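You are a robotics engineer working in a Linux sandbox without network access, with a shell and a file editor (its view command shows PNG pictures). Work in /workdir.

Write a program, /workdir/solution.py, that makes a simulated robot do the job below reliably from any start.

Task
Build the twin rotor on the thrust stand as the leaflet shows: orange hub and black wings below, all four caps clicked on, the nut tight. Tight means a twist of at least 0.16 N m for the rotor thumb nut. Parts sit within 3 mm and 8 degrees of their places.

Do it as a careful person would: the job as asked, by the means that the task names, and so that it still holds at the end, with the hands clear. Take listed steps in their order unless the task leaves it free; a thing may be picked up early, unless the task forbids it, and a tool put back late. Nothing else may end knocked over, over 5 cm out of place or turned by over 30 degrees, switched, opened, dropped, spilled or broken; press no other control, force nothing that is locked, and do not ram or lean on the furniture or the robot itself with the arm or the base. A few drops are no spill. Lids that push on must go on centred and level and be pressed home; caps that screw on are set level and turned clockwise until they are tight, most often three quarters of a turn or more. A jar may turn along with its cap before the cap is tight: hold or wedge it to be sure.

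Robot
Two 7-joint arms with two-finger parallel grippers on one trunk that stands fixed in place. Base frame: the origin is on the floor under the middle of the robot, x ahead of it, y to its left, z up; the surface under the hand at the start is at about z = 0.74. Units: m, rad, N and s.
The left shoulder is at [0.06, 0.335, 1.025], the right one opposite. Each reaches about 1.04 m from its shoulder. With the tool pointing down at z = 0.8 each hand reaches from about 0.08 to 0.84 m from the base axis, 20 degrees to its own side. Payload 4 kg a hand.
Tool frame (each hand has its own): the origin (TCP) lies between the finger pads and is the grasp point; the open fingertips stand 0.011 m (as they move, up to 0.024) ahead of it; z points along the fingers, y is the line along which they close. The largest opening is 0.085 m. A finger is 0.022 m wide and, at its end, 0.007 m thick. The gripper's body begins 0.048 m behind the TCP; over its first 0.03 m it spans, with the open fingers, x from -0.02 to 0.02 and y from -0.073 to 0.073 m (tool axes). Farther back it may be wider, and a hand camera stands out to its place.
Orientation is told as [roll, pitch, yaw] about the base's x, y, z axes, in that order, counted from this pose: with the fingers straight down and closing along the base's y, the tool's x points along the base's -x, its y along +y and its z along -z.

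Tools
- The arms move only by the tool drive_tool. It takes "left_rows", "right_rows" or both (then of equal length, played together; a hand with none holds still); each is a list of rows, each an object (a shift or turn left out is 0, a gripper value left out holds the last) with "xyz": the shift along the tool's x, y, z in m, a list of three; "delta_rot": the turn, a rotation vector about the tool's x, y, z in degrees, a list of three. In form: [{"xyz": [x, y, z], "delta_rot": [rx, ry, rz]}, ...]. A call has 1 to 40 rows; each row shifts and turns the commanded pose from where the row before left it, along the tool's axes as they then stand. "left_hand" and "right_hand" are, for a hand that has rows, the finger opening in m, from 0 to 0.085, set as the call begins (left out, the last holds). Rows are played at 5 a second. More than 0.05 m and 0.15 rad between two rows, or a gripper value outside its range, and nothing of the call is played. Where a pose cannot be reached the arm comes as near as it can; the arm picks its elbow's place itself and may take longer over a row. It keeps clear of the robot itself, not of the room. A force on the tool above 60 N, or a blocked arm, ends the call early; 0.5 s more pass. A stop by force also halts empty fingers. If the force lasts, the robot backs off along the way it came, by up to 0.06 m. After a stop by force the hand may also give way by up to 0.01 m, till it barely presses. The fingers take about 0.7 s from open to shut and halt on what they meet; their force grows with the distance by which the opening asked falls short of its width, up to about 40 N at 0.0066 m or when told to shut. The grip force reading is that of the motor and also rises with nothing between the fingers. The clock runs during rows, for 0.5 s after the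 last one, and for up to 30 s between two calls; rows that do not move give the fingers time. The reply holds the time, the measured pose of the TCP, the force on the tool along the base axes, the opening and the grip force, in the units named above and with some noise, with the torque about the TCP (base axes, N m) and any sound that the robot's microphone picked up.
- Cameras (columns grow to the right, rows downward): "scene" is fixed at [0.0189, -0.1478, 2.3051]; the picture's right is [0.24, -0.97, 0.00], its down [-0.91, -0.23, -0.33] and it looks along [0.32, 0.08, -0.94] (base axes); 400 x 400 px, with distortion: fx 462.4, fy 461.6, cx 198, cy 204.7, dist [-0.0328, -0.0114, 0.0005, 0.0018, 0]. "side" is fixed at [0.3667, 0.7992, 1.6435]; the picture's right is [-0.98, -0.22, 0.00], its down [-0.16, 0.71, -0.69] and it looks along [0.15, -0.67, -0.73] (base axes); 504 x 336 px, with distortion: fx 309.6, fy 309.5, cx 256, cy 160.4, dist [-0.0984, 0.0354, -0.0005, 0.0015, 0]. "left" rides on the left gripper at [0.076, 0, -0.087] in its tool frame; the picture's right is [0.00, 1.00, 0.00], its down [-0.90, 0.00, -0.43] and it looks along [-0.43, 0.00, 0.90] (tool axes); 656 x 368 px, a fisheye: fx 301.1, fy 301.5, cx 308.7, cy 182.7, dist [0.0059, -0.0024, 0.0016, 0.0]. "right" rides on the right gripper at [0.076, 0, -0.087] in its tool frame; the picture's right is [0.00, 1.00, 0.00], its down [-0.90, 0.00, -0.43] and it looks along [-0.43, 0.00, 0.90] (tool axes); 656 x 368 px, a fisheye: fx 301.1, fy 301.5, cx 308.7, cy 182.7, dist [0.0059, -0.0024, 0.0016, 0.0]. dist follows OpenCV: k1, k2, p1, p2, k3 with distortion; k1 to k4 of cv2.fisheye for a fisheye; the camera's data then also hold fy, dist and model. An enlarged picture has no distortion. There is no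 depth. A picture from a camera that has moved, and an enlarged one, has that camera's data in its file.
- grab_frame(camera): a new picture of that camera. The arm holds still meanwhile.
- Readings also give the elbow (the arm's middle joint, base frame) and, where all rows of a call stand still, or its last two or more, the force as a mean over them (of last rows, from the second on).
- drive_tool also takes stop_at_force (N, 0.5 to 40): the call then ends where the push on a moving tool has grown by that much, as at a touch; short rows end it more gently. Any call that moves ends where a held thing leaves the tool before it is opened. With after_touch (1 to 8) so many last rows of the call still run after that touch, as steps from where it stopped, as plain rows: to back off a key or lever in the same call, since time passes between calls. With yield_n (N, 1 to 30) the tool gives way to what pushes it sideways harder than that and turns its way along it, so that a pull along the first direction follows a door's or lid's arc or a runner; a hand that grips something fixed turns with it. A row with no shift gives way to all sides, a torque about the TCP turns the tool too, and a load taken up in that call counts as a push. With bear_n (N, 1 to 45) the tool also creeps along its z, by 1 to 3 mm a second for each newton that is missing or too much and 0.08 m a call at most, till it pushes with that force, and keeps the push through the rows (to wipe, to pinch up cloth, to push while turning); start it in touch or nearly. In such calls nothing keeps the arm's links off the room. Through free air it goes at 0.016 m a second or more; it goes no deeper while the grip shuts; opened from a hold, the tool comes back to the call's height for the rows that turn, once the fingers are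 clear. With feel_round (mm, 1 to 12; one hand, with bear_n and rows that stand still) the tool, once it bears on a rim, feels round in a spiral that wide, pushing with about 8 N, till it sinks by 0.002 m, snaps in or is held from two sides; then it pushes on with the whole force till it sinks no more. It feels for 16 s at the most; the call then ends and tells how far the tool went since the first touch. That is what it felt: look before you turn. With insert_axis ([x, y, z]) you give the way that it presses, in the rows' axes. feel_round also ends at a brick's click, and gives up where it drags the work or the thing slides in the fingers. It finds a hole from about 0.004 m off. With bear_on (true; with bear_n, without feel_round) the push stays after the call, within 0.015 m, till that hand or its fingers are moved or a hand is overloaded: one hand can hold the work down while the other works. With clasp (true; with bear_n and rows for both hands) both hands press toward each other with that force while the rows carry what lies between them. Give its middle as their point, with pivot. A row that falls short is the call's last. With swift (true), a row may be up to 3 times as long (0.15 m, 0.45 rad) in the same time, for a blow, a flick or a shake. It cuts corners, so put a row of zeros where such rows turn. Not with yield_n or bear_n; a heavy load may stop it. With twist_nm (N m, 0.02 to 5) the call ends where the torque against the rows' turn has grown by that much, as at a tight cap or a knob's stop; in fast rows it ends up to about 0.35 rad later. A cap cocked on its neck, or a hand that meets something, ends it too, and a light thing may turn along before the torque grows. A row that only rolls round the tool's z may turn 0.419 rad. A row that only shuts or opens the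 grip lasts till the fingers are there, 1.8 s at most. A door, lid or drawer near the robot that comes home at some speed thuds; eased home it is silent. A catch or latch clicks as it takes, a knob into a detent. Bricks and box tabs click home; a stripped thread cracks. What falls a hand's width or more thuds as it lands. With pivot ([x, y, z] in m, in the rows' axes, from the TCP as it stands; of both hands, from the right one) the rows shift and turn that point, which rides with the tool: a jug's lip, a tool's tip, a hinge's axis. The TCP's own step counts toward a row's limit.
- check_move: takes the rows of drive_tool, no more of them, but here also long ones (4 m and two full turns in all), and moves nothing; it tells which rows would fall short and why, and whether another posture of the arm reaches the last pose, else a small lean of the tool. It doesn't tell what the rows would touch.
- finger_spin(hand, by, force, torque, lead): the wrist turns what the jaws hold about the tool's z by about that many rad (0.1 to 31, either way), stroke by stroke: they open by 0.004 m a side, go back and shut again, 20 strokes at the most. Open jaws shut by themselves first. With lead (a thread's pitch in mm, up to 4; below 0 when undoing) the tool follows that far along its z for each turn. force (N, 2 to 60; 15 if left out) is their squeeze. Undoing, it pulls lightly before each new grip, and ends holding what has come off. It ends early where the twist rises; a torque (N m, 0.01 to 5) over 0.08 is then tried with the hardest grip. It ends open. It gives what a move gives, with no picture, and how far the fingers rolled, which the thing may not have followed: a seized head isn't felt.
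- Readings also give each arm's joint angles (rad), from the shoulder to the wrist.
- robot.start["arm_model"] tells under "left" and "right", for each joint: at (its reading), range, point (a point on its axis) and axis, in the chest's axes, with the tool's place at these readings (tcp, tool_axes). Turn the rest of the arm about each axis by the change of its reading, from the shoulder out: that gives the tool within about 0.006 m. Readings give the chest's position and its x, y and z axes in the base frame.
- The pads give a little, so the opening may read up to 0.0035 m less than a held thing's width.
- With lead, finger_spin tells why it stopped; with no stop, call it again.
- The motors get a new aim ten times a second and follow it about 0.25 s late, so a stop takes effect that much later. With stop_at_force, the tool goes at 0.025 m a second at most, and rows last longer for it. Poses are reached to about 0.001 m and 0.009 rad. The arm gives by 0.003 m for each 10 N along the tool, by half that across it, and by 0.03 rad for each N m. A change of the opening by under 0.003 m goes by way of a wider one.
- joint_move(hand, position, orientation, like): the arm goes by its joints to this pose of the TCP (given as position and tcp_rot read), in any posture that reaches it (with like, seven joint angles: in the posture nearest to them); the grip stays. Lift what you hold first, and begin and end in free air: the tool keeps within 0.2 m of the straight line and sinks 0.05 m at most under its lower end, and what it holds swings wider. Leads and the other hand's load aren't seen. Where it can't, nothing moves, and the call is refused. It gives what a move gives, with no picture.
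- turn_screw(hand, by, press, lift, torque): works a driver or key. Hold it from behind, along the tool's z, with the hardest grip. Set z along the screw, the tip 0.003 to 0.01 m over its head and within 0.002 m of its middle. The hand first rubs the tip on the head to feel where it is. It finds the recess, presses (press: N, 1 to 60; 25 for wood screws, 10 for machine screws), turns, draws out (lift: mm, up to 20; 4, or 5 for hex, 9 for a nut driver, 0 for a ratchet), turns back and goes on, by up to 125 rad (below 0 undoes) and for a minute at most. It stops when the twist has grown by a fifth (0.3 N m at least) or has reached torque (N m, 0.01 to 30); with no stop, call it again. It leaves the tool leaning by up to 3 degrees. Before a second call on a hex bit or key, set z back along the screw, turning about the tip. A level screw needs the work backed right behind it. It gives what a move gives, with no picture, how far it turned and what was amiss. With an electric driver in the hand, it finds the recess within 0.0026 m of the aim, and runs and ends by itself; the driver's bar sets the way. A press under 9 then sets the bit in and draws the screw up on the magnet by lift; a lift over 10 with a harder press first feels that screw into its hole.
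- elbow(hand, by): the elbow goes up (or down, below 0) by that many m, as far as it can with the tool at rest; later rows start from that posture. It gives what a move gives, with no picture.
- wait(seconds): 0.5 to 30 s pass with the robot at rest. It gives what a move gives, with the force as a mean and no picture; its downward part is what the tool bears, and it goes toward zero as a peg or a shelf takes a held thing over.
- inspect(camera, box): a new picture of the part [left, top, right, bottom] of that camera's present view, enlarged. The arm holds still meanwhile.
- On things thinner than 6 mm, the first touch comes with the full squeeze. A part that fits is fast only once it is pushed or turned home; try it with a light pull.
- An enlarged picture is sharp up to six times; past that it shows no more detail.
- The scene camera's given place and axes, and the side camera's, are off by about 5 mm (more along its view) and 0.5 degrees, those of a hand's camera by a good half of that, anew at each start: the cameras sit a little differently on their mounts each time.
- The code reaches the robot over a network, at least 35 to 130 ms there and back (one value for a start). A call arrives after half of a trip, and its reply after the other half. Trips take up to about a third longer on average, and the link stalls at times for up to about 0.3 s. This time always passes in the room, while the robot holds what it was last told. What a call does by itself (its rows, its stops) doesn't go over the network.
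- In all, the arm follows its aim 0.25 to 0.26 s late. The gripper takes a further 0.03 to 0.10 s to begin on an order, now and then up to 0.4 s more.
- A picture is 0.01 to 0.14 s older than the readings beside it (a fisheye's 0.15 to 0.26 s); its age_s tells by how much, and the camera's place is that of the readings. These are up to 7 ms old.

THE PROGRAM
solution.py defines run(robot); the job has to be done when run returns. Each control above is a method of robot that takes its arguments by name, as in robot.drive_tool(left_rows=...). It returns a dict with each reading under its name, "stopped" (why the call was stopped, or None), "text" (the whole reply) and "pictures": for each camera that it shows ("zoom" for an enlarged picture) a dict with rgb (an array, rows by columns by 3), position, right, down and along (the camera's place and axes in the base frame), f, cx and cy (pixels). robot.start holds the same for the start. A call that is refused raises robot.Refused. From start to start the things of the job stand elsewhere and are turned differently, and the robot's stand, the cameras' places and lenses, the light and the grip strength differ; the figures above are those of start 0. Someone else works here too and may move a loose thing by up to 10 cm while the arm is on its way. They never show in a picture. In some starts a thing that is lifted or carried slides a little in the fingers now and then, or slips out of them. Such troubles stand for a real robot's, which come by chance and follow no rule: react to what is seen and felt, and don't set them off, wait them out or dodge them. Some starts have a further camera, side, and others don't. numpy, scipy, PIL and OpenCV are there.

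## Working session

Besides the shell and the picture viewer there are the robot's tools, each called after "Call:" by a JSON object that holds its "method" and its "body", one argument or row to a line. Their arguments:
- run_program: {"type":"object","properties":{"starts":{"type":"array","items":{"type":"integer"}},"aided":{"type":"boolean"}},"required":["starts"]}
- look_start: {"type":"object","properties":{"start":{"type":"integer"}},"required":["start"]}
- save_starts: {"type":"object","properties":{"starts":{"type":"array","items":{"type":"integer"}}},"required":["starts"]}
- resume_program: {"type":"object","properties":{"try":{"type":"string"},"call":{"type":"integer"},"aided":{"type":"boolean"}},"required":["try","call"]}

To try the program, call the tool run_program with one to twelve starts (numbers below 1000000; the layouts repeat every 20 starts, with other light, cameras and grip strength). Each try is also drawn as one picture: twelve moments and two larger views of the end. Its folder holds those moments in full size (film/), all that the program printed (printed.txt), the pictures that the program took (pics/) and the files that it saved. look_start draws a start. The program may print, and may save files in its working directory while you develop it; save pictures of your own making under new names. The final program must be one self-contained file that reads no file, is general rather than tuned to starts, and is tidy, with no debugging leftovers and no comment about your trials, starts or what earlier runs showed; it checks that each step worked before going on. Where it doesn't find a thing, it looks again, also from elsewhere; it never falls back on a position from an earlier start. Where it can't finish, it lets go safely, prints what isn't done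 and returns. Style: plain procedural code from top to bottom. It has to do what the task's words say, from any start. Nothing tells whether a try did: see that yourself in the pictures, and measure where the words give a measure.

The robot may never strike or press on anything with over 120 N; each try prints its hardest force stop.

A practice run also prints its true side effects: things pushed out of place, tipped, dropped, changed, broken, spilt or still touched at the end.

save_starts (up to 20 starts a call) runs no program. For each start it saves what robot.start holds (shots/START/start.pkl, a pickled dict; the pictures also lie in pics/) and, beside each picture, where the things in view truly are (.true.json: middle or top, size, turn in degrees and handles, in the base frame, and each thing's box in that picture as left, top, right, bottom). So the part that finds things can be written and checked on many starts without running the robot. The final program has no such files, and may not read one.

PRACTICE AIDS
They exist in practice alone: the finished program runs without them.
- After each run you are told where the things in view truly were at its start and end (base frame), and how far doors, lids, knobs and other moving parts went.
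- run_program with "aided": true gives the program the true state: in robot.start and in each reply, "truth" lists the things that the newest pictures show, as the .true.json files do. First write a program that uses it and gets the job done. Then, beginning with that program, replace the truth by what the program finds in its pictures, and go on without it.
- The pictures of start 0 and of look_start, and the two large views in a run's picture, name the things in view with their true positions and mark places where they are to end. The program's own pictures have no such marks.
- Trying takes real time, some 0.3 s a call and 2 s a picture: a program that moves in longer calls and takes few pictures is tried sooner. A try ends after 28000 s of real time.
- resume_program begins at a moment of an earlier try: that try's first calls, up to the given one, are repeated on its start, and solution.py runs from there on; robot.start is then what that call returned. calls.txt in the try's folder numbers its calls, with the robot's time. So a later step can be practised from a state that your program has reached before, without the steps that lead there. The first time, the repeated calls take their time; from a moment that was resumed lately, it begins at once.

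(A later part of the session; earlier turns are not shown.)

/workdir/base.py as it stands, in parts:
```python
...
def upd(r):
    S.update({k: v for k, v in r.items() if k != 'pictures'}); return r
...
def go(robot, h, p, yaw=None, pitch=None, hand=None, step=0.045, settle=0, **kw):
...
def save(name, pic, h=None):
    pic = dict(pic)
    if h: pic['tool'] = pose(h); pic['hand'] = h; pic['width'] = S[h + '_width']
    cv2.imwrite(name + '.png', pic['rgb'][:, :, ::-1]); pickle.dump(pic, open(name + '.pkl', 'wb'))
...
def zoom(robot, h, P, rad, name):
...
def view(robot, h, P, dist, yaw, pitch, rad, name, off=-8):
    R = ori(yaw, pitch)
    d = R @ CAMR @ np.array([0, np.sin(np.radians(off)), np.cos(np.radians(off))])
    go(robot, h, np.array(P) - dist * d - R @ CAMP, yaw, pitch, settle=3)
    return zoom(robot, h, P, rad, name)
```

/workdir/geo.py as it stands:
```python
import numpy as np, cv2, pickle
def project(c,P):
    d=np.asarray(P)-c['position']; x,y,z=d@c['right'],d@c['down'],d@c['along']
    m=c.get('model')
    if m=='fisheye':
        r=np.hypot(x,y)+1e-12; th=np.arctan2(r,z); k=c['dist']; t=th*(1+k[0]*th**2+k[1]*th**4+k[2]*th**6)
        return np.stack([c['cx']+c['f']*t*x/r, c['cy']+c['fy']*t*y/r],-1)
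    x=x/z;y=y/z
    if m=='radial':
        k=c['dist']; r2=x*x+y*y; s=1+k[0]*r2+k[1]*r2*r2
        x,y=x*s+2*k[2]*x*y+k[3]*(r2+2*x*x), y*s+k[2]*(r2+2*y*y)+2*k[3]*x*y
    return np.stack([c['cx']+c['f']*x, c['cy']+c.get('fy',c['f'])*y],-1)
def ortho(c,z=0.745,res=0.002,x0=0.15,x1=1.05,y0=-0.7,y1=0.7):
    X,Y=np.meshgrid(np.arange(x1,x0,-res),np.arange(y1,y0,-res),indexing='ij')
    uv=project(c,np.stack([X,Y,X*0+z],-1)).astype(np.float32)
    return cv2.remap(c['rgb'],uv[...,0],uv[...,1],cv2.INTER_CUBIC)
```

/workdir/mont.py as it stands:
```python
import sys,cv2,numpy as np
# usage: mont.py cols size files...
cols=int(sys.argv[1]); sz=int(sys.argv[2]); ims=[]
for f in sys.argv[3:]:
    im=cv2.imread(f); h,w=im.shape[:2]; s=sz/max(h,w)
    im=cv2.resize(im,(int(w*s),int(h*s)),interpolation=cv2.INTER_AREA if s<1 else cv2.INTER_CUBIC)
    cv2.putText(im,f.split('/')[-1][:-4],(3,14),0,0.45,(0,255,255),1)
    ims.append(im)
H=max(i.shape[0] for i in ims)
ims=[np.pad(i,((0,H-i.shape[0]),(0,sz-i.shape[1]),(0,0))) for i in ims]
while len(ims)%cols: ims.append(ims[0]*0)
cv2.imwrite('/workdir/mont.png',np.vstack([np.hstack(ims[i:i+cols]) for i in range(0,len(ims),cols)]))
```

View /workdir/mont.png

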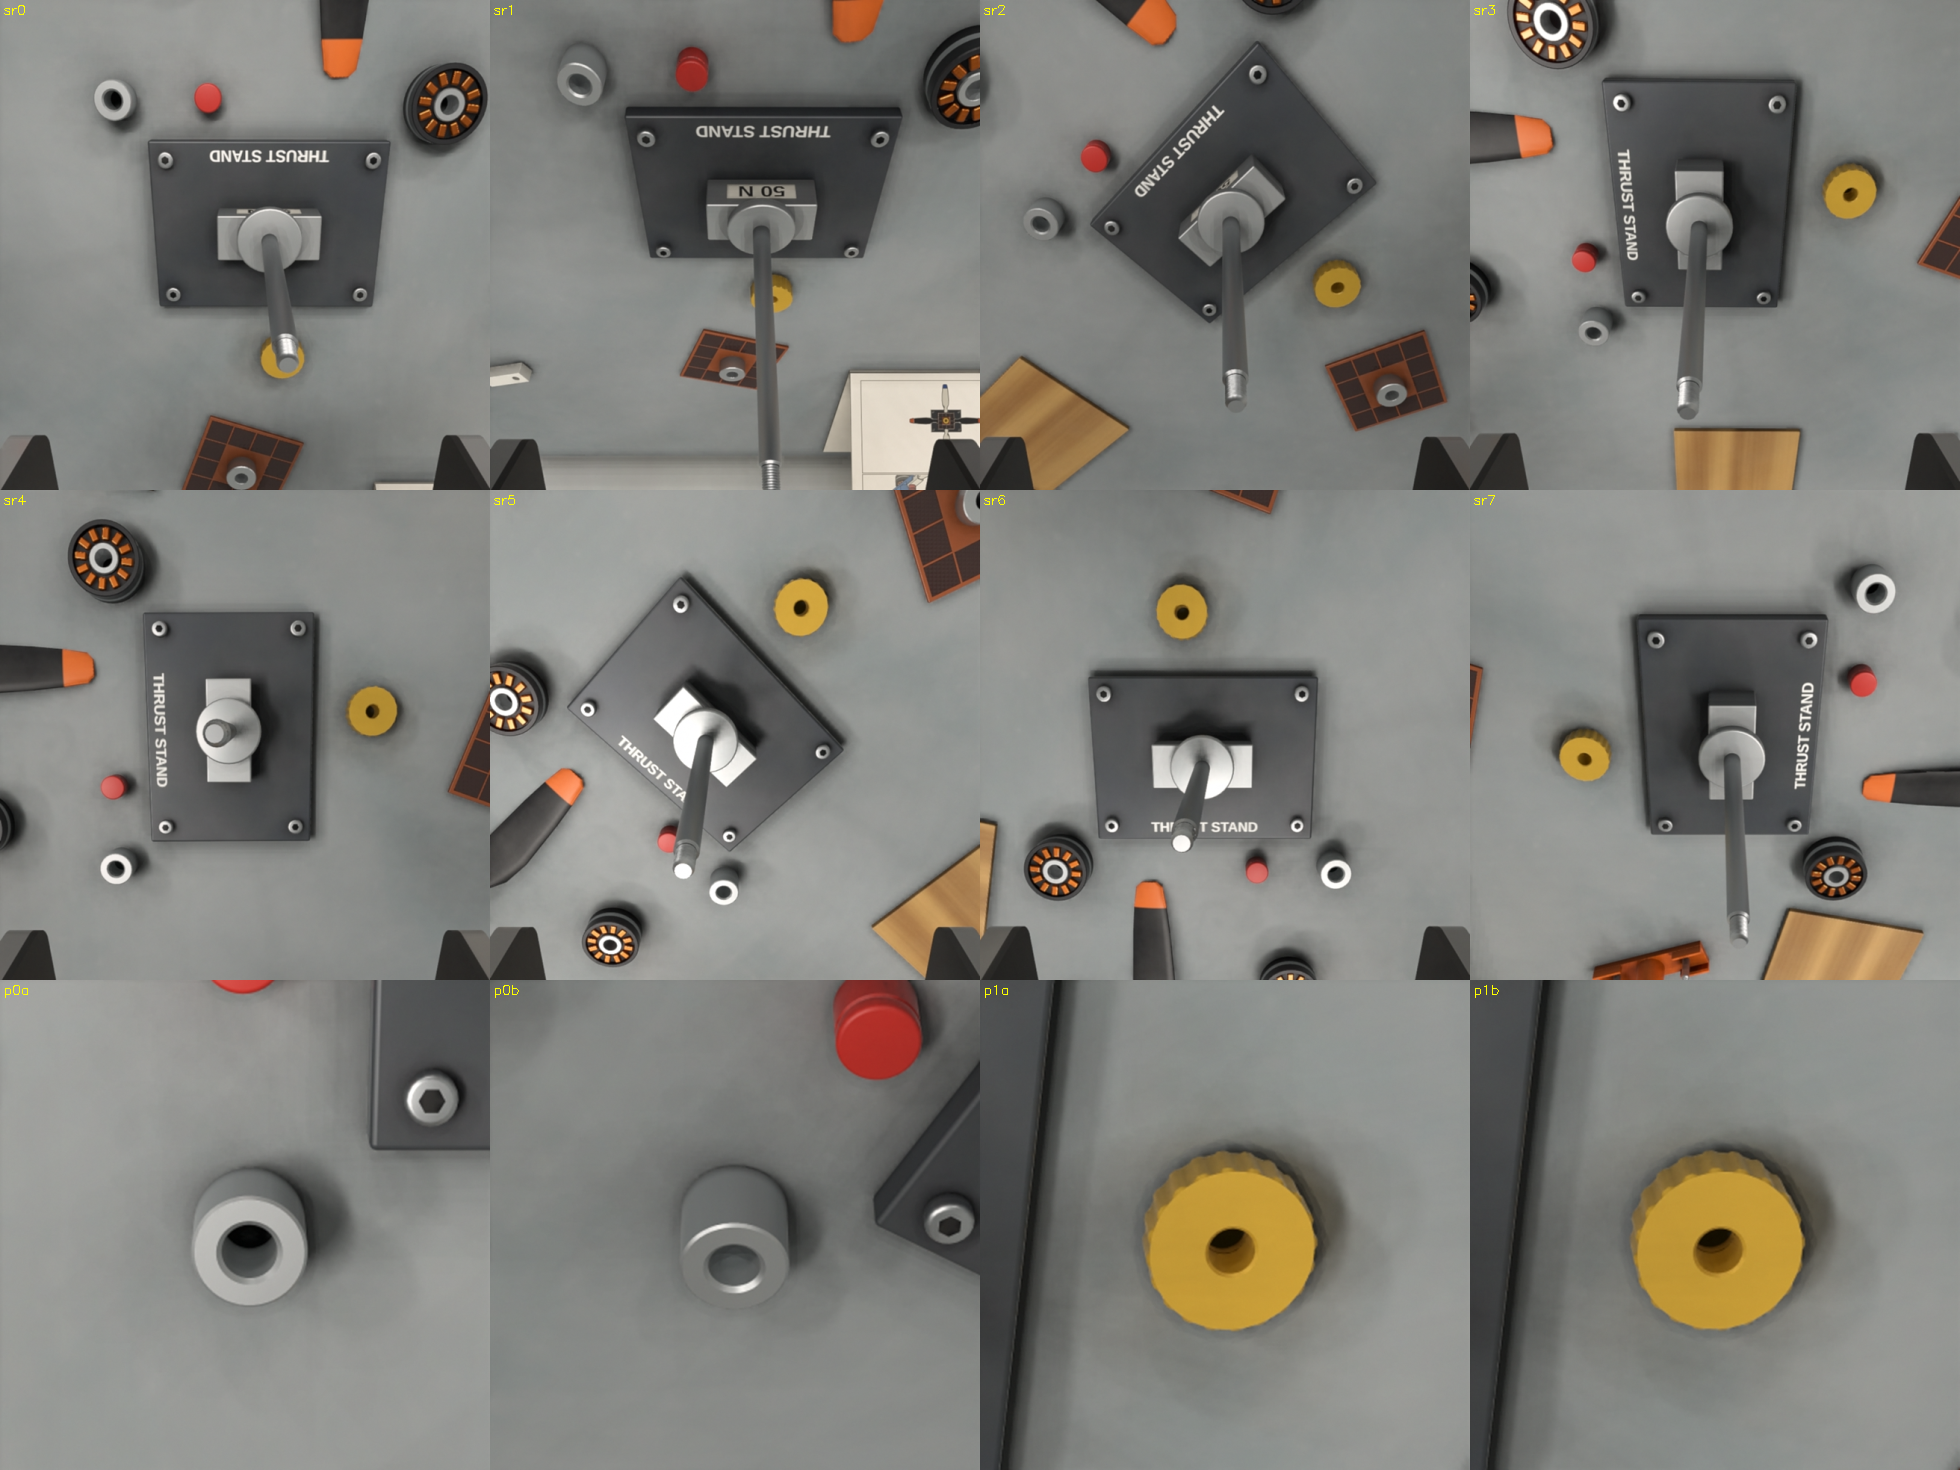

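```bash
cd /workdir; cat > ba.py <<'E'
from geo import *
from scipy.spatial.transform import Rotation as Rot
from scipy.optimize import least_squares
np.set_printoptions(precision=4,suppress=True,linewidth=160)
pics=[pickle.load(open(f'runs/006_start0/sr{k}.pkl','rb')) for k in range(8)]
def axes(c): return np.stack([c['right'],c['down'],c['along']],1)
for c in pics:
    p,R=c['tool']; print(R.T@(c['position']-p), Rot.from_matrix(R.T@axes(c)).as_rotvec(), c['f'])
scr=np.array([[-.043,-.063],[-.043,.063],[.043,-.063],[.043,.063]])
def socket(c,P):
    res=0.0001; n=150
    X,Y=np.meshgrid(P[0]+res*np.arange(-n,n+1),P[1]+res*np.arange(-n,n+1),indexing='ij')
    uv=project(c,np.stack([X,Y,X*0+P[2]],-1)).astype(np.float32)
    g=cv2.remap(c['rgb'].mean(2).astype(np.float32),uv[...,0],uv[...,1],cv2.INTER_CUBIC)
    r=np.hypot(*np.mgrid[-45:46,-45:46])*res
    k=((r>.0027)&(r<.004))*1.; k/=k.sum(); k2=(r<.002)*1.; k-=k2/k2.sum()
    s=cv2.filter2D(np.log(g+10),-1,k.astype(np.float32))
    i,j=np.unravel_index(s.argmax(),s.shape)
    return project(c,[X[i,j],Y[i,j],P[2]]),np.array([X[i,j],Y[i,j]]),g
obs=[];tiles=[]
for c in pics:
    o=[socket(c,np.r_[s+[0.561,0.016],0.752]) for s in scr]
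    obs.append([a[0] for a in o]); print(np.array([a[1] for a in o]).ravel()); tiles.append(np.vstack([a[2] for a in o]))
cv2.imwrite('mont.png',cv2.resize(np.hstack(tiles),None,fx=.5,fy=.5))
obs=np.array(obs)
def fix(c,x):
    A=axes(c); B=A@Rot.from_rotvec(x[3:6]).as_matrix()
    return dict(c,position=c['position']+A@x[:3],right=B[:,0],down=B[:,1],along=B[:,2])
def res(x):
    P=x[6:].reshape(4,3)
    return np.concatenate([(project(fix(c,x),P)-o).ravel() for c,o in zip(pics,obs)])
x0=np.r_[np.zeros(6),np.c_[scr+[.561,.016],[.752]*4].ravel()]
r=least_squares(res,x0,x_scale=1e-3); print(r.x[:6],'\n',r.x[6:].reshape(4,3)); print(r.fun.reshape(8,8).round(2))
print(np.sqrt(np.diag(np.linalg.inv(r.jac.T@r.jac)))*r.fun.std()*1000)
np.save('calR0.npy',r.x[:6])
E
python3 ba.py
```

```text
[ 0.0751 -0.0003 -0.0877] [-0.3487 -0.3507  1.5403] 721.2
[ 0.075  -0.0001 -0.0872] [-0.3481 -0.3494  1.54  ] 728.3
[ 0.0751  0.0009 -0.0876] [-0.3514 -0.3504  1.5417] 729.0
[ 0.076   0.0014 -0.0878] [-0.3512 -0.3488  1.5421] 726.9
[ 0.0764  0.0016 -0.0876] [-0.3516 -0.35    1.5416] 727.3
[ 0.0772  0.0013 -0.0877] [-0.3513 -0.3465  1.5415] 729.4
[ 0.0778  0.0002 -0.0876] [-0.3492 -0.3472  1.5405] 725.8
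[ 0.0763 -0.0011 -0.0875] [-0.3467 -0.3484  1.541 ] 937.6
[ 0.5137 -0.0465  0.5136  0.0837  0.6032 -0.0465  0.603   0.0837]
[ 0.5157 -0.0462  0.5155  0.0846  0.6055 -0.0463  0.6052  0.0844]
[ 0.5131 -0.0483  0.5132  0.0822  0.6027 -0.0483  0.6028  0.0822]
[ 0.511  -0.0481  0.5112  0.0822  0.6006 -0.0481  0.6008  0.0822]
[ 0.5111 -0.0464  0.5111  0.0835  0.6004 -0.0464  0.6003  0.0835]
[ 0.51   -0.0464  0.5099  0.0836  0.5994 -0.0464  0.5994  0.0836]
[ 0.5108 -0.0448  0.5107  0.0852  0.6001 -0.0448  0.6     0.0853]
[ 0.5128 -0.0432  0.5129  0.086   0.6019 -0.0431  0.6019  0.0862]
[-0.0007 -0.0024  0.0026 -0.0033  0.0052 -0.0078] 
 [[ 0.5133 -0.0452  0.7559]
 [ 0.5121  0.0824  0.7554]
 [ 0.601  -0.0443  0.7561]
 [ 0.5998  0.0832  0.7555]]
[[ 0.25 -0.16  0.09 -0.11  0.26 -0.18  0.02 -0.18]
 [-0.47  0.25 -0.55  0.41 -0.04  0.16 -0.06  0.45]
 [ 0.46 -0.62  0.18 -0.74  0.39 -0.58  0.11 -0.65]
 [ 0.19  0.07 -0.12  0.16  0.02  0.28 -0.28  0.32]
 [-0.05  0.42 -0.18  0.2   0.02  0.25  0.18  0.14]
 [ 0.04 -0.09  0.1  -0.44  0.1   0.1  -0.04 -0.3 ]
 [ 0.06  0.28  0.23  0.09  0.11  0.37  0.19  0.11]
 [-0.06  0.08 -0.15  0.09 -0.38 -0.04 -0.31 -0.08]]
[0.3359 0.3776 1.7719 0.7671 1.0356 2.1646 0.31   0.3058 0.2734 0.3642 0.449  0.313  0.2198 0.2622 0.2645 0.2491 0.4513 0.3142][ WARN:0@1.521] global loadsave.cpp:1063 imwrite_ Unsupported depth image for selected encoder is fallbacked to CV_8U.
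```

View /workdir/mont.png

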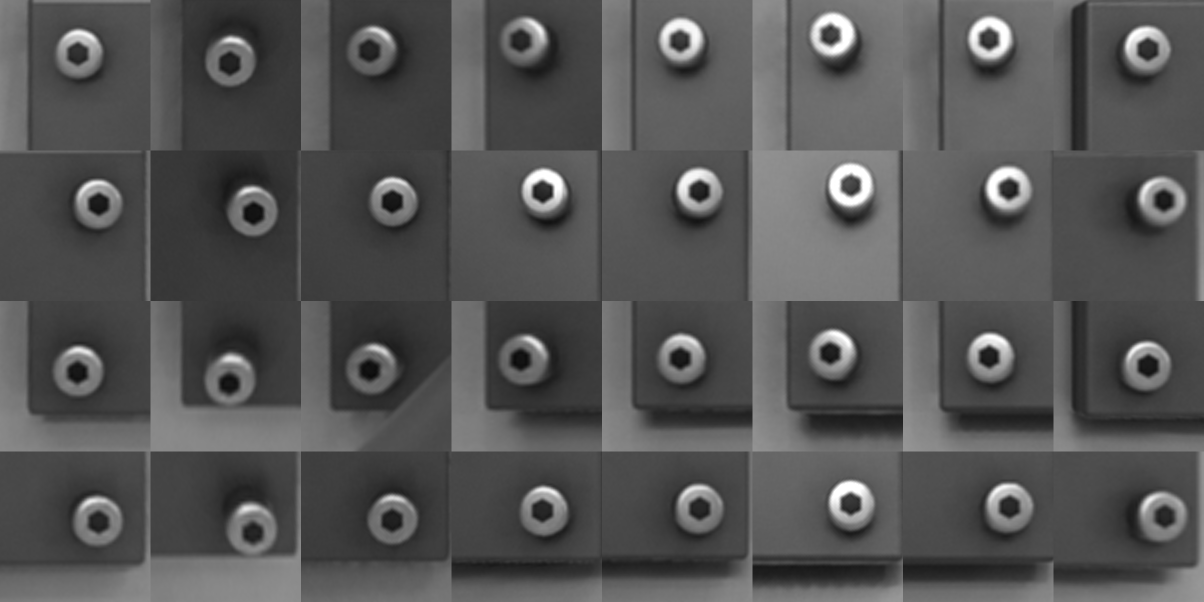

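```bash
cd /workdir; cat >> ba.py <<'E'
print('--- relation given camera vs tool')
import glob
allp=[pickle.load(open(f,'rb')) for f in sorted(glob.glob('runs/006_start0/*.pkl'))]
def rel(x,c):
    p,R=c['tool']
    return np.r_[p+R@x[:3]+x[6:9]-c['position'], Rot.from_matrix(Rot.from_rotvec(x[9:12]).as_matrix()@R@Rot.from_rotvec(x[3:6]).as_matrix()@axes(c).T).as_rotvec()]
r2=least_squares(lambda x:np.concatenate([rel(x,c) for c in allp]),np.r_[.076,0,-.087,-.35,-.35,1.54,np.zeros(6)])
print(r2.x); print((r2.fun.reshape(-1,6)*1000).round(1)); print(Rot.from_rotvec(r2.x[3:6]).as_matrix().T)
E=r2.x
def viatool(c):
    p,R=c['tool']; B=R@Rot.from_rotvec(E[3:6]).as_matrix()
    return dict(c,position=p+R@E[:3],right=B[:,0],down=B[:,1],along=B[:,2])
def viacam(c):
    B=Rot.from_rotvec(-E[9:12]).as_matrix()@axes(c)
    return dict(c,position=c['position']-E[6:9],right=B[:,0],down=B[:,1],along=B[:,2])
p0=pics
for f in (viatool,viacam):
    pics=[f(c) for c in p0]
    r=least_squares(res,x0,x_scale=1e-3); print(f.__name__,r.x[:6],'\n',r.x[6:].reshape(4,3)); print(r.fun.reshape(8,8).round(2), r.fun.std())
E
python3 ba.py | sed -n '/---/,$p'; python3 - <<'E'
import pickle,numpy as np
from scipy.spatial.transform import Rotation as Rot
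np.set_printoptions(precision=4,suppress=True,linewidth=160)
R0=np.diag([-1.,1,-1])
for s in range(8):
    d=pickle.load(open(f'/workdir/shots/{s}/start.pkl','rb'))
    for h in ('left','right'):
        c=d['pictures'][h]; print(s,h,d[h+'_tcp_rot'],R0@(c['position']-d[h+'_position']),R0@c['right'],R0@c['along'],c['f'],c['fy'],c['cx'],c['cy'],c['dist'])
E
```

```text
--- relation given camera vs tool
[ 0.0764  0.0001 -0.087  -0.3489 -0.349   1.5427  0.0013 -0.0002  0.0007 -0.0019 -0.0012  0.0015]
[[ 0.1  0.1 -0.   0.2 -0.3  0.8]
 [-0.3  0.1  0.2 -0.5 -0.2 -0.9]
 [ 0.2 -0.3  0.3  1.   0.3  0.9]
 [ 0.  -0.2 -0.5 -0.2 -0.5 -1. ]
 [ 0.   0.2  0.  -0.2 -0.  -0.4]
 [ 0.2  0.1 -0.2  0.5 -1.2  0. ]
 [-0.1  0.1 -0.1 -0.4  1.   0.6]
 [-0.   0.  -0.1 -0.4  0.2  0.5]
 [-0.2  0.   0.2  0.6 -0.1  0.7]
 [-0.1  0.1  0.1  0.2  0.7 -0.4]
 [-0.  -0.  -0.1 -0.6 -0.3 -0.8]
 [ 0.1 -0.2  0.2 -0.2  0.5  0.1]]
[[-0.0002  1.      0.    ]
 [-0.9026 -0.0001 -0.4304]
 [-0.4304 -0.0001  0.9026]]
viatool [-0.0002 -0.0018 -0.0011 -0.0039  0.0031 -0.0007] 
 [[ 0.5105 -0.0443  0.7556]
 [ 0.5105  0.0845  0.7554]
 [ 0.599  -0.0443  0.7556]
 [ 0.599   0.0845  0.7555]]
[[-0.01 -0.5  -0.13 -0.56  0.07 -0.5  -0.12 -0.63]
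 [-0.38  0.15 -0.17  0.02 -0.22  0.05 -0.06 -0.15]
 [ 0.59  0.07  0.69  0.16  0.49  0.11  0.46  0.21]
 [-0.24  0.14 -0.56  0.21 -0.31  0.28 -0.48  0.4 ]
 [-0.03  0.16  0.    0.12 -0.08  0.16  0.24  0.16]
 [ 0.57 -0.46  0.62 -0.51  0.62 -0.26  0.44 -0.45]
 [-0.46  0.23 -0.28  0.37 -0.55  0.33 -0.53  0.39]
 [ 0.18  0.06 -0.04  0.09 -0.12 -0.04 -0.16  0.09]] 0.34183658277021584
viacam [ 0.0003 -0.0017  0.0047 -0.0007  0.0014  0.0017] 
 [[ 0.5114 -0.0434  0.7552]
 [ 0.5117  0.0834  0.7552]
 [ 0.5985 -0.0436  0.7551]
 [ 0.5989  0.0832  0.7552]]
[[ 0.19 -0.16 -0.04  0.01  0.16 -0.15 -0.02 -0.  ]
 [-0.09  0.18 -0.28  0.28 -0.05  0.36 -0.05  0.38]
 [ 0.33 -0.5   0.22 -0.67  0.35 -0.46  0.11 -0.64]
 [ 0.04  0.32 -0.21  0.28 -0.    0.24 -0.29  0.29]
 [-0.07  0.39 -0.11  0.3  -0.    0.28  0.14  0.22]
 [ 0.   -0.1   0.01 -0.39  0.03 -0.14 -0.07 -0.35]
 [-0.02  0.17  0.13  0.03 -0.04  0.19  0.21 -0.01]
 [-0.16 -0.09 -0.17  0.07  0.01 -0.21 -0.1  -0.01]] 0.23789243305958474
0 left [0.0, 0.0, 0.0] [ 0.0755  0.0001 -0.0858] [0.0014 1.     0.0017] [-0.4314 -0.0009  0.9022] 301.1 301.5 308.7 182.7 [ 0.0059 -0.0024  0.0016  0.    ]
0 right [0.0, 0.0, 0.0] [ 0.0751 -0.0002 -0.0876] [0.0014 1.     0.0018] [-0.4316 -0.001   0.9021] 301.1 301.5 308.7 182.7 [ 0.0059 -0.0024  0.0016  0.    ]
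1 left [0.0, 0.0, 0.0] [ 0.0756 -0.0003 -0.0861] [ 0.0017  1.     -0.0009] [-0.4308  0.0016  0.9024] 301.1 301.5 308.7 182.7 [ 0.0059 -0.0024  0.0016  0.    ]
1 right [0.0, 0.0, 0.0] [ 0.0751 -0.0004 -0.0875] [ 0.0014  1.     -0.0012] [-0.4309  0.0017  0.9024] 301.1 301.5 308.7 182.7 [ 0.0059 -0.0024  0.0016  0.    ]
2 left [0.0, 0.0, 0.0] [ 0.0763  0.0008 -0.0855] [0. 1. 0.] [-0.43    0.      0.9029] 301.1 301.5 308.7 182.7 [ 0.0059 -0.0024  0.0016  0.    ]
2 right [-0.001, 0.0, 0.0] [ 0.0765  0.0015 -0.0877] [ 0.      1.     -0.0002] [-0.4302  0.0002  0.9027] 301.1 301.5 308.7 182.7 [ 0.0059 -0.0024  0.0016  0.    ]
3 left [0.0, 0.0, 0.0] [ 0.0763  0.0005 -0.0857] [0.0011 1.     0.0015] [-0.4306 -0.0009  0.9025] 301.1 301.5 308.7 182.7 [ 0.0059 -0.0024  0.0016  0.    ]
3 right [0.0, 0.0, 0.0] [ 0.0766  0.0014 -0.0876] [0.0008 1.     0.0015] [-0.4307 -0.0009  0.9025] 301.1 301.5 308.7 182.7 [ 0.0059 -0.0024  0.0016  0.    ]
4 left [0.0, 0.0, 0.0] [ 0.077  -0.0003 -0.0857] [-0.0004  1.      0.0007] [-0.4309 -0.0008  0.9024] 301.1 301.5 308.7 182.7 [ 0.0059 -0.0024  0.0016  0.    ]
4 right [0.0, 0.0, 0.0] [ 0.0779 -0.0004 -0.0881] [-0.0003  1.      0.0004] [-0.431  -0.0004  0.9024] 301.1 301.5 308.7 182.7 [ 0.0059 -0.0024  0.0016  0.    ]
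5 left [0.0, 0.0, 0.0] [ 0.0771  0.0003 -0.0862] [-0.0015  1.      0.    ] [-0.4309 -0.0007  0.9024] 301.1 301.5 308.7 182.7 [ 0.0059 -0.0024  0.0016  0.    ]
5 right [-0.003, -0.002, 0.0] [ 0.0778  0.0007 -0.0875] [-0.0023  1.      0.003 ] [-0.4325 -0.0038  0.9016] 301.1 301.5 308.7 182.7 [ 0.0059 -0.0024  0.0016  0.    ]
6 left [0.0, 0.0, 0.0] [ 0.0766 -0.0009 -0.086 ] [ 0.0005  1.     -0.0007] [-0.4311  0.0009  0.9023] 301.1 301.5 308.7 182.7 [ 0.0059 -0.0024  0.0016  0.    ]
6 right [0.0, 0.0, 0.0] [ 0.0773 -0.0016 -0.0876] [ 0.      1.     -0.0009] [-0.4313  0.0008  0.9023] 301.1 301.5 308.7 182.7 [ 0.0059 -0.0024  0.0016  0.    ]
7 left [0.0, 0.0, 0.0] [ 0.0768  0.0008 -0.0861] [ 0.0005  1.     -0.0019] [-0.4288  0.0019  0.9034] 301.1 301.5 308.7 182.7 [ 0.0059 -0.0024  0.0016  0.    ]
7 right [0.0, 0.0, 0.0] [ 0.0774  0.0011 -0.0878] [ 0.0003  1.     -0.0016] [-0.4289  0.0015  0.9034] 301.1 301.5 308.7 182.7 [ 0.0059 -0.0024  0.0016  0.    ][ WARN:0@1.209] global loadsave.cpp:1063 imwrite_ Unsupported depth image for selected encoder is fallbacked to CV_8U.
```

```bash
cd /workdir; cat > kin.py <<'E'
import numpy as np, pickle, re, time
from scipy.spatial.transform import Rotation as Rot
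np.set_printoptions(precision=3,suppress=True,linewidth=160)
R0=np.diag([-1.,1,-1])
d=pickle.load(open('shots/0/start.pkl','rb'))
def rot(a,t):
    K=np.array([[0,-a[2],a[1]],[a[2],0,-a[0]],[-a[1],a[0],0]]); return np.eye(3)+np.sin(t)*K+(1-np.cos(t))*K@K
def fk(h,q):
    m=d['arm_model'][h]; R=np.eye(3); t=np.array(d['chest position'],float); ax=[];pt=[]
    for a,p,q0,qi in zip(m['axis'],m['point'],m['at'],q):
        a=np.array(a)/np.linalg.norm(a);p=np.array(p)
        ax.append(R@a);pt.append(R@p+t)
        Q=rot(a,qi-q0); t=t+R@(p-Q@p); R=R@Q
    P=R@m['tcp']+t; ax=np.array(ax);pt=np.array(pt)
    return P,R@np.array(m['tool_axes']).T,np.vstack([np.cross(ax,P-pt).T,ax.T]),pt
def ori(y,p): return Rot.from_euler('xyz',[0,p,y],degrees=True).as_matrix()@R0
def track(h,q,a,b):
    for s in np.linspace(0,1,30)[1:]:
        x=a+(b-a)*s
        for _ in range(3):
            P,R,J,_=fk(h,q); e=np.r_[x[:3]-P,Rot.from_matrix(ori(x[3],x[4])@R.T).as_rotvec()]
            q=q+J.T@np.linalg.solve(J@J.T+1e-4*np.eye(6),e)
    return q
if __name__=='__main__':
    q=np.array(d['right_joint angles']); a=np.r_[d['right_position'],0,0]
    for l in open('runs/006_start0/printed.txt'):
        if l.startswith('go right'):
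            n=[float(x) for x in re.findall(r'-?\d+\.?\d*',l)]
            b=np.array(n[:5]); qt=np.array(n[11:18])
            print(b,'\n  true',qt,fk('right',qt)[0]-b[:3],'elbow',fk('right',qt)[3][3],'\n  pred',track('right',q,a,b)); q=qt;a=b
E
python3 kin.py
```

```text
[0.544 0.005 1.018 0.    0.   ] 
  true [ 0.325  0.812 -0.74   0.89   0.511  1.587  2.265] [ 0.001  0.    -0.002] elbow [ 0.349 -0.24   1.317] 
  pred [ 0.324  0.809 -0.743  0.892  0.511  1.59   2.263]
[  0.438   0.005   0.979   0.    -30.   ] 
  true [ 0.628  0.384 -0.471  1.803  0.838  0.892  1.583] [ 0.001 -0.001  0.001] elbow [ 0.189 -0.244  1.416] 
  pred [ 0.529  0.415 -0.62   1.8    0.907  0.942  1.526]
[  0.524   0.046   1.011 -45.    -10.   ] 
  true [ 0.613  0.756 -0.384  0.909  0.435  1.538  1.436] [-0.001 -0.001  0.001] elbow [ 0.298 -0.17   1.333] 
  pred [ 0.614  0.761 -0.384  0.903  0.435  1.54   1.436]
[  0.565   0.063   1.011 -90.    -10.   ] 
  true [ 0.717  1.136 -0.213  0.073  0.353  2.046  0.906] [-0.     0.001  0.   ] elbow [ 0.351 -0.084  1.203] 
  pred [ 0.713  1.127 -0.219  0.095  0.355  2.035  0.893]
[  0.565  -0.032   1.016 -90.     15.   ] 
  true [ 0.185  0.653 -0.45   1.126  0.054  1.279  1.019] [ 0.    -0.001 -0.001] elbow [ 0.31  -0.289  1.361] 
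  pred [ 0.178  0.653 -0.456  1.127  0.048  1.278  1.029]
[   0.58     0.02     1.018 -135.       0.   ] 
  true [ 0.539  0.84  -0.161  0.67   0.119  1.634  0.147] [-0.    -0.001  0.001] elbow [ 0.331 -0.174  1.306] 
  pred [ 0.541  0.847 -0.162  0.658  0.121  1.642  0.146]
[   0.547    0.005    1.018 -180.      10.   ] 
  true [ 0.665  0.6    0.024  1.124  0.093  1.281 -0.667] [ 0.001 -0.001  0.001] elbow [ 0.25  -0.187  1.372] 
  pred [ 0.669  0.598  0.026  1.131  0.095  1.274 -0.67 ]
[   0.565   -0.09     1.082 -270.     -10.   ] 
  true [ 0.49   0.564  0.283  1.    -0.319  1.553 -1.824] [-0.  0. -0.] elbow [ 0.262 -0.228  1.38 ] 
  pred [ 0.49   0.564  0.285  1.    -0.32   1.553 -1.823]
[  0.45  -0.1    1.1  -90.     0.  ] 
  true [ 0.293  0.356 -0.361  1.271  0.122  1.529  0.934] [0. 0. 0.] elbow [ 0.2   -0.294  1.42 ] 
  pred [ 0.299  0.36  -0.355  1.265  0.123  1.537  0.934]
[  0.477  -0.039   1.006 -90.      0.   ] 
  true [ 0.405  0.538 -0.349  1.299  0.185  1.34   0.819] [ 0.001 -0.    -0.   ] elbow [ 0.259 -0.251  1.387] 
  pred [ 0.403  0.534 -0.349  1.305  0.18   1.334  0.822]
[  0.412   0.041   0.995 -60.    -20.   ] 
  true [ 0.801  0.658 -0.372  1.19   0.506  1.546  0.904] [-0.001 -0.     0.   ] elbow [ 0.242 -0.151  1.359] 
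  pred [ 0.804  0.659 -0.368  1.19   0.509  1.545  0.902]
[  0.648   0.065   1.004 -90.      0.   ] 
  true [ 0.644  1.162 -0.298  0.028  0.358  1.983  1.042] [-0.046 -0.006 -0.   ] elbow [ 0.372 -0.103  1.194] 
  pred [ 0.712  1.411 -0.379 -0.577  0.467  2.253  1.116]
[  0.583   0.145   0.993 -60.    -20.   ] 
  true [ 0.651  1.168 -0.297  0.019  0.36   1.984  1.04 ] [ 0.018 -0.083  0.009] elbow [ 0.371 -0.1    1.192] 
  pred [ 0.919  1.228 -1.444 -0.041  1.828  2.032  1.371]
```

```bash
cd /workdir; cat base.py > solution.py; cat >> solution.py <<'E'
def run(robot):
    upd(robot.start)
    for d in ([0,0,0],[0.0005,0,0],[0.0005,0,0],[0,0.0005,0],[0,0,0.0005],[0.03,0.02,0.01],[0,0,0],[0,0,0],[-0.001,0,0],[0,0,0]):
        r=upd(robot.drive_tool(left_rows=[{'xyz':d}])); print(d,r['left_position'],r['left_tcp_rot'],r['t'],r['left_ft_force'])
    C=[0.555,0.02,0.755]
    go(robot,'right',[0.42,-0.4,1.05],-10,0)
    for k,(P,rad) in enumerate([([0.614,-0.453,0.757],.06),([0.443,-0.418,0.744],.09)]):
        view(robot,'right',P,0.2,-10,15,rad,f'q{k}a')
        view(robot,'right',P,0.2,-10,-35,rad,f'q{k}b')
        view(robot,'right',P,0.2,-100,-35,rad,f'q{k}c')
        view(robot,'right',P,0.2,-160,10,rad,f'q{k}d')
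    go(robot,'right',[0.42,-0.2,1.0],0,0)
    go(robot,'right',[0.55,-0.15,1.0],20,-30)
    view(robot,'right',[0.757,0.002,0.748],0.25,30,-20,.07,'panel0')
    view(robot,'right',[0.757,0.002,0.748],0.2,70,-35,.07,'panel1')
    go(robot,'right',[0.45,-0.15,1.0],50,-30)
    view(robot,'right',[0.555,0.02,0.92],0.15,50,-50,.03,'tip0')
    go(robot,'right',[0.42,-0.1,1.1],90,-60)
    go(robot,'left',[0.42,0.2,1.05],0,0,settle=3)
    zoom(robot,'right',[0.42,0.2,1.17],0.2,'g0')
    go(robot,'left',[0.42,0.2,1.05],90,0,settle=3,hand=0.02)
    zoom(robot,'right',[0.42,0.2,1.17],0.2,'g1')
    zoom(robot,'right',[0.42,0.2,1.08],0.07,'g1z')
    zoom(robot,'left',[0.42,0.2,1.05],0.07,'f20')
    go(robot,'left',[0.42,0.2,1.05],180,0,settle=3,hand=0.0)
    zoom(robot,'right',[0.42,0.2,1.08],0.07,'g2z')
    zoom(robot,'left',[0.42,0.2,1.05],0.07,'f0')
    go(robot,'left',[0.42,0.2,1.05],270,0,settle=3,hand=0.05)
    zoom(robot,'right',[0.42,0.2,1.17],0.2,'g3')
    zoom(robot,'right',[0.42,0.2,1.08],0.07,'g3z')
    zoom(robot,'left',[0.42,0.2,1.05],0.07,'f50')
E
```

```text
(no output)
```

Call:
{"method": "run_program", "body": {
  "starts": [0]
}}

```text
start 0: the program crashed; ended at 32 s after 24 calls; force stops 0; side effects: none; picture: runs/007_start0/film.png
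truly, at the start (base frame, m): ring motor middle [0.381, -0.043, 0.75], turned 1.0 degrees; orange rotor hub middle [0.617, 0.228, 0.757], turned 19.0 degrees; black rotor wing middle [0.385, 0.061, 0.744], turned 1.0 degrees; black rotor wing middle [0.483, 0.388, 0.746], turned 78.0 degrees; spacer sleeve middle [0.477, -0.072, 0.75], turned 12.0 degrees; ring motor middle [0.479, 0.124, 0.75], turned 113.0 degrees; blue rotor hub middle [0.614, -0.453, 0.757], turned 102.0 degrees; white rotor wing middle [0.443, -0.418, 0.744], turned -115.0 degrees; white rotor wing middle [0.79, -0.267, 0.744], turned -72.0 degrees; solar panel middle [0.757, 0.002, 0.748], turned -19.0 degrees; pin cap middle [0.56, 0.419, 0.747], turned 77.0 degrees; pin cap middle [0.362, 0.119, 0.747], turned -121.0 degrees; pin cap middle [0.334, -0.174, 0.747], turned 17.0 degrees; pin cap middle [0.476, -0.017, 0.747], turned -136.0 degrees; rotor thumb nut middle [0.648, 0.032, 0.748], turned -130.0 degrees; wing rest middle [0.47, 0.249, 0.745], turned 78.0 degrees
truly, at the end (base frame, m): ring motor middle [0.381, -0.043, 0.75], turned 1.0 degrees; orange rotor hub middle [0.617, 0.228, 0.757], turned 19.0 degrees; black rotor wing middle [0.385, 0.061, 0.744], turned 1.0 degrees; black rotor wing middle [0.483, 0.388, 0.746], turned 78.0 degrees; spacer sleeve middle [0.477, -0.072, 0.75], turned 12.0 degrees; ring motor middle [0.479, 0.124, 0.75], turned 113.0 degrees; blue rotor hub middle [0.614, -0.453, 0.757], turned 102.0 degrees; white rotor wing middle [0.443, -0.418, 0.744], turned -115.0 degrees; white rotor wing middle [0.79, -0.267, 0.744], turned -72.0 degrees; solar panel middle [0.757, 0.002, 0.748], turned -19.0 degrees; pin cap middle [0.56, 0.419, 0.747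], turned 77.0 degrees; pin cap middle [0.362, 0.119, 0.747], turned -121.0 degrees; pin cap middle [0.334, -0.174, 0.747], turned 17.0 degrees; pin cap middle [0.476, -0.017, 0.747], turned -136.0 degrees; rotor thumb nut middle [0.648, 0.032, 0.748], turned -130.0 degrees; wing rest middle [0.585, -0.255, 0.745], turned -90.0 degrees
.4308, 0.1582, 1.1217] [0.0, 0.0, 0.0] 3.9 [1.2, 0.0, -0.4]
[0.03, 0.02, 0.01] [0.4006, 0.1777, 1.1099] [0.0, -0.002, 0.0] 4.7 [-0.1, -0.4, 0.8]
[0, 0, 0] [0.4008, 0.1775, 1.11] [0.0, 0.0, 0.0] 5.4 [0.3, 0.1, -0.2]
[0, 0, 0] [0.4008, 0.1775, 1.1099] [0.0, 0.0, 0.0] 6.2 [0.1, 0.4, -0.3]
[-0.001, 0, 0] [0.4018, 0.1778, 1.1115] [0.0, 0.0, 0.0] 7.0 [0.8, -0.3, 0.7]
[0, 0, 0] [0.4018, 0.1777, 1.1115] [0.0, 0.0, 0.0] 7.8 [-0.3, -0.2, -0.5]
go right [ 0.42 -0.4   1.05] -10 0 err mm [2.  1.1 1. ] mrad [-3. -5.  2.] None j [-0.78, 0.213, -0.723, 1.662, 0.147, 1.318, 3.002] t 10.1 real 11.5
go right [ 0.655 -0.46   0.853] -10 15 err mm [-3.  -2.9 -2.8] mrad [ 0.  2. -3.] None j [-0.347, 1.168, -0.513, 0.623, 0.442, 1.684, 3.018] t 13.5 real 14.4
go right [ 0.568 -0.445  0.851] -10 -35 err mm [0.5 2.2 0.5] mrad [4. 6. 3.] None j [-0.072, 0.525, 0.236, 2.178, 0.794, -0.223, 2.379] t 17.1 real 19.8
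go right [ 0.622 -0.407  0.851] -100 -35 err mm [-0.1  0.1 -0.1] mrad [-3. -9. -2.] None j [0.546, 1.045, 0.833, 1.246, -0.099, 1.155, 1.436] t 20.8 real 25.4
go right [ 0.583 -0.464  0.856] -160 10 err mm [-0.2  0.1  0.2] mrad [5. 6. 5.] None j [0.131, 0.74, 0.745, 1.625, -0.768, 0.951, 1.262] t 24.1 real 30.6
go right [ 0.484 -0.425  0.84 ] -10 15 err mm [ 0.7 -0.1 -0.5] mrad [-4. -5. -3.] None j [-0.328, 0.726, -0.185, 1.559, 0.138, 1.127, 3.061] t 29.6 real 38.0
go right [ 0.397 -0.41   0.838] -10 -35 err mm [14.  -2.8  0.5] mrad [ 26. 160.   1.] None j [-0.113, 0.346, 0.197, 2.529, 0.578, -0.209, 2.66] t 32.0 real 42.6
Traceback (most recent call last):
  File "solution.py", line 63, in run
    view(robot,'right',P,0.2,-100,-35,rad,f'q{k}c')
    ~~~~^^^^^^^^^^^^^^^^^^^^^^^^^^^^^^^^^^^^^^^^^^^
  File "solution.py", line 52, in view
    go(robot, h, np.array(P) - dist * d - R @ CAMP, yaw, pitch, settle=3)
    ~~^^^^^^^^^^^^^^^^^^^^^^^^^^^^^^^^^^^^^^^^^^^^^^^^^^^^^^^^^^^^^^^^^^^
  File "solution.py", line 30, in go
    r = upd(robot.drive_tool(**a, **kw)); rows = rows[40:]
            ~~~~~~~~~~~~~~~~^^^^^^^^^^^
Refused: row 1 steps farther than a row can; nothing moved
```

```bash
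cd /workdir/runs/007_start0; head -12 printed.txt; python3 ../../mont.py 4 490 q*.png panel?.png tip0.png f20.png
```

```text
[0, 0, 0] [0.432, 0.1573, 1.123] [0.0, 0.0, 0.0] 0.8 [0.9, -0.2, 0.0]
[0.0005, 0, 0] [0.432, 0.1573, 1.1229] [0.0, 0.0, 0.0] 1.6 [0.3, 0.0, 0.8]
[0.0005, 0, 0] [0.4309, 0.1569, 1.1229] [0.0, 0.0, 0.0] 2.3 [0.5, 0.3, -0.2]
[0, 0.0005, 0] [0.431, 0.157, 1.123] [0.0, 0.0, 0.0] 3.1 [-0.3, -0.2, -0.3]
[0, 0, 0.0005] [0.4308, 0.1582, 1.1217] [0.0, 0.0, 0.0] 3.9 [1.2, 0.0, -0.4]
[0.03, 0.02, 0.01] [0.4006, 0.1777, 1.1099] [0.0, -0.002, 0.0] 4.7 [-0.1, -0.4, 0.8]
[0, 0, 0] [0.4008, 0.1775, 1.11] [0.0, 0.0, 0.0] 5.4 [0.3, 0.1, -0.2]
[0, 0, 0] [0.4008, 0.1775, 1.1099] [0.0, 0.0, 0.0] 6.2 [0.1, 0.4, -0.3]
[-0.001, 0, 0] [0.4018, 0.1778, 1.1115] [0.0, 0.0, 0.0] 7.0 [0.8, -0.3, 0.7]
[0, 0, 0] [0.4018, 0.1777, 1.1115] [0.0, 0.0, 0.0] 7.8 [-0.3, -0.2, -0.5]
go right [ 0.42 -0.4   1.05] -10 0 err mm [2.  1.1 1. ] mrad [-3. -5.  2.] None j [-0.78, 0.213, -0.723, 1.662, 0.147, 1.318, 3.002] t 10.1 real 11.5
go right [ 0.655 -0.46   0.853] -10 15 err mm [-3.  -2.9 -2.8] mrad [ 0.  2. -3.] None j [-0.347, 1.168, -0.513, 0.623, 0.442, 1.684, 3.018] t 13.5 real 14.4[ WARN:0@0.118] global loadsave.cpp:275 findDecoder imread_('panel?.png'): can't open/read file: check file path/integrity
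Traceback (most recent call last):
  File "/workdir/runs/007_start0/../../mont.py", line 5, in <module>
    im=cv2.imread(f); h,w=im.shape[:2]; s=sz/max(h,w)
                          ^^^^^^^^
AttributeError: 'NoneType' object has no attribute 'shape'
```

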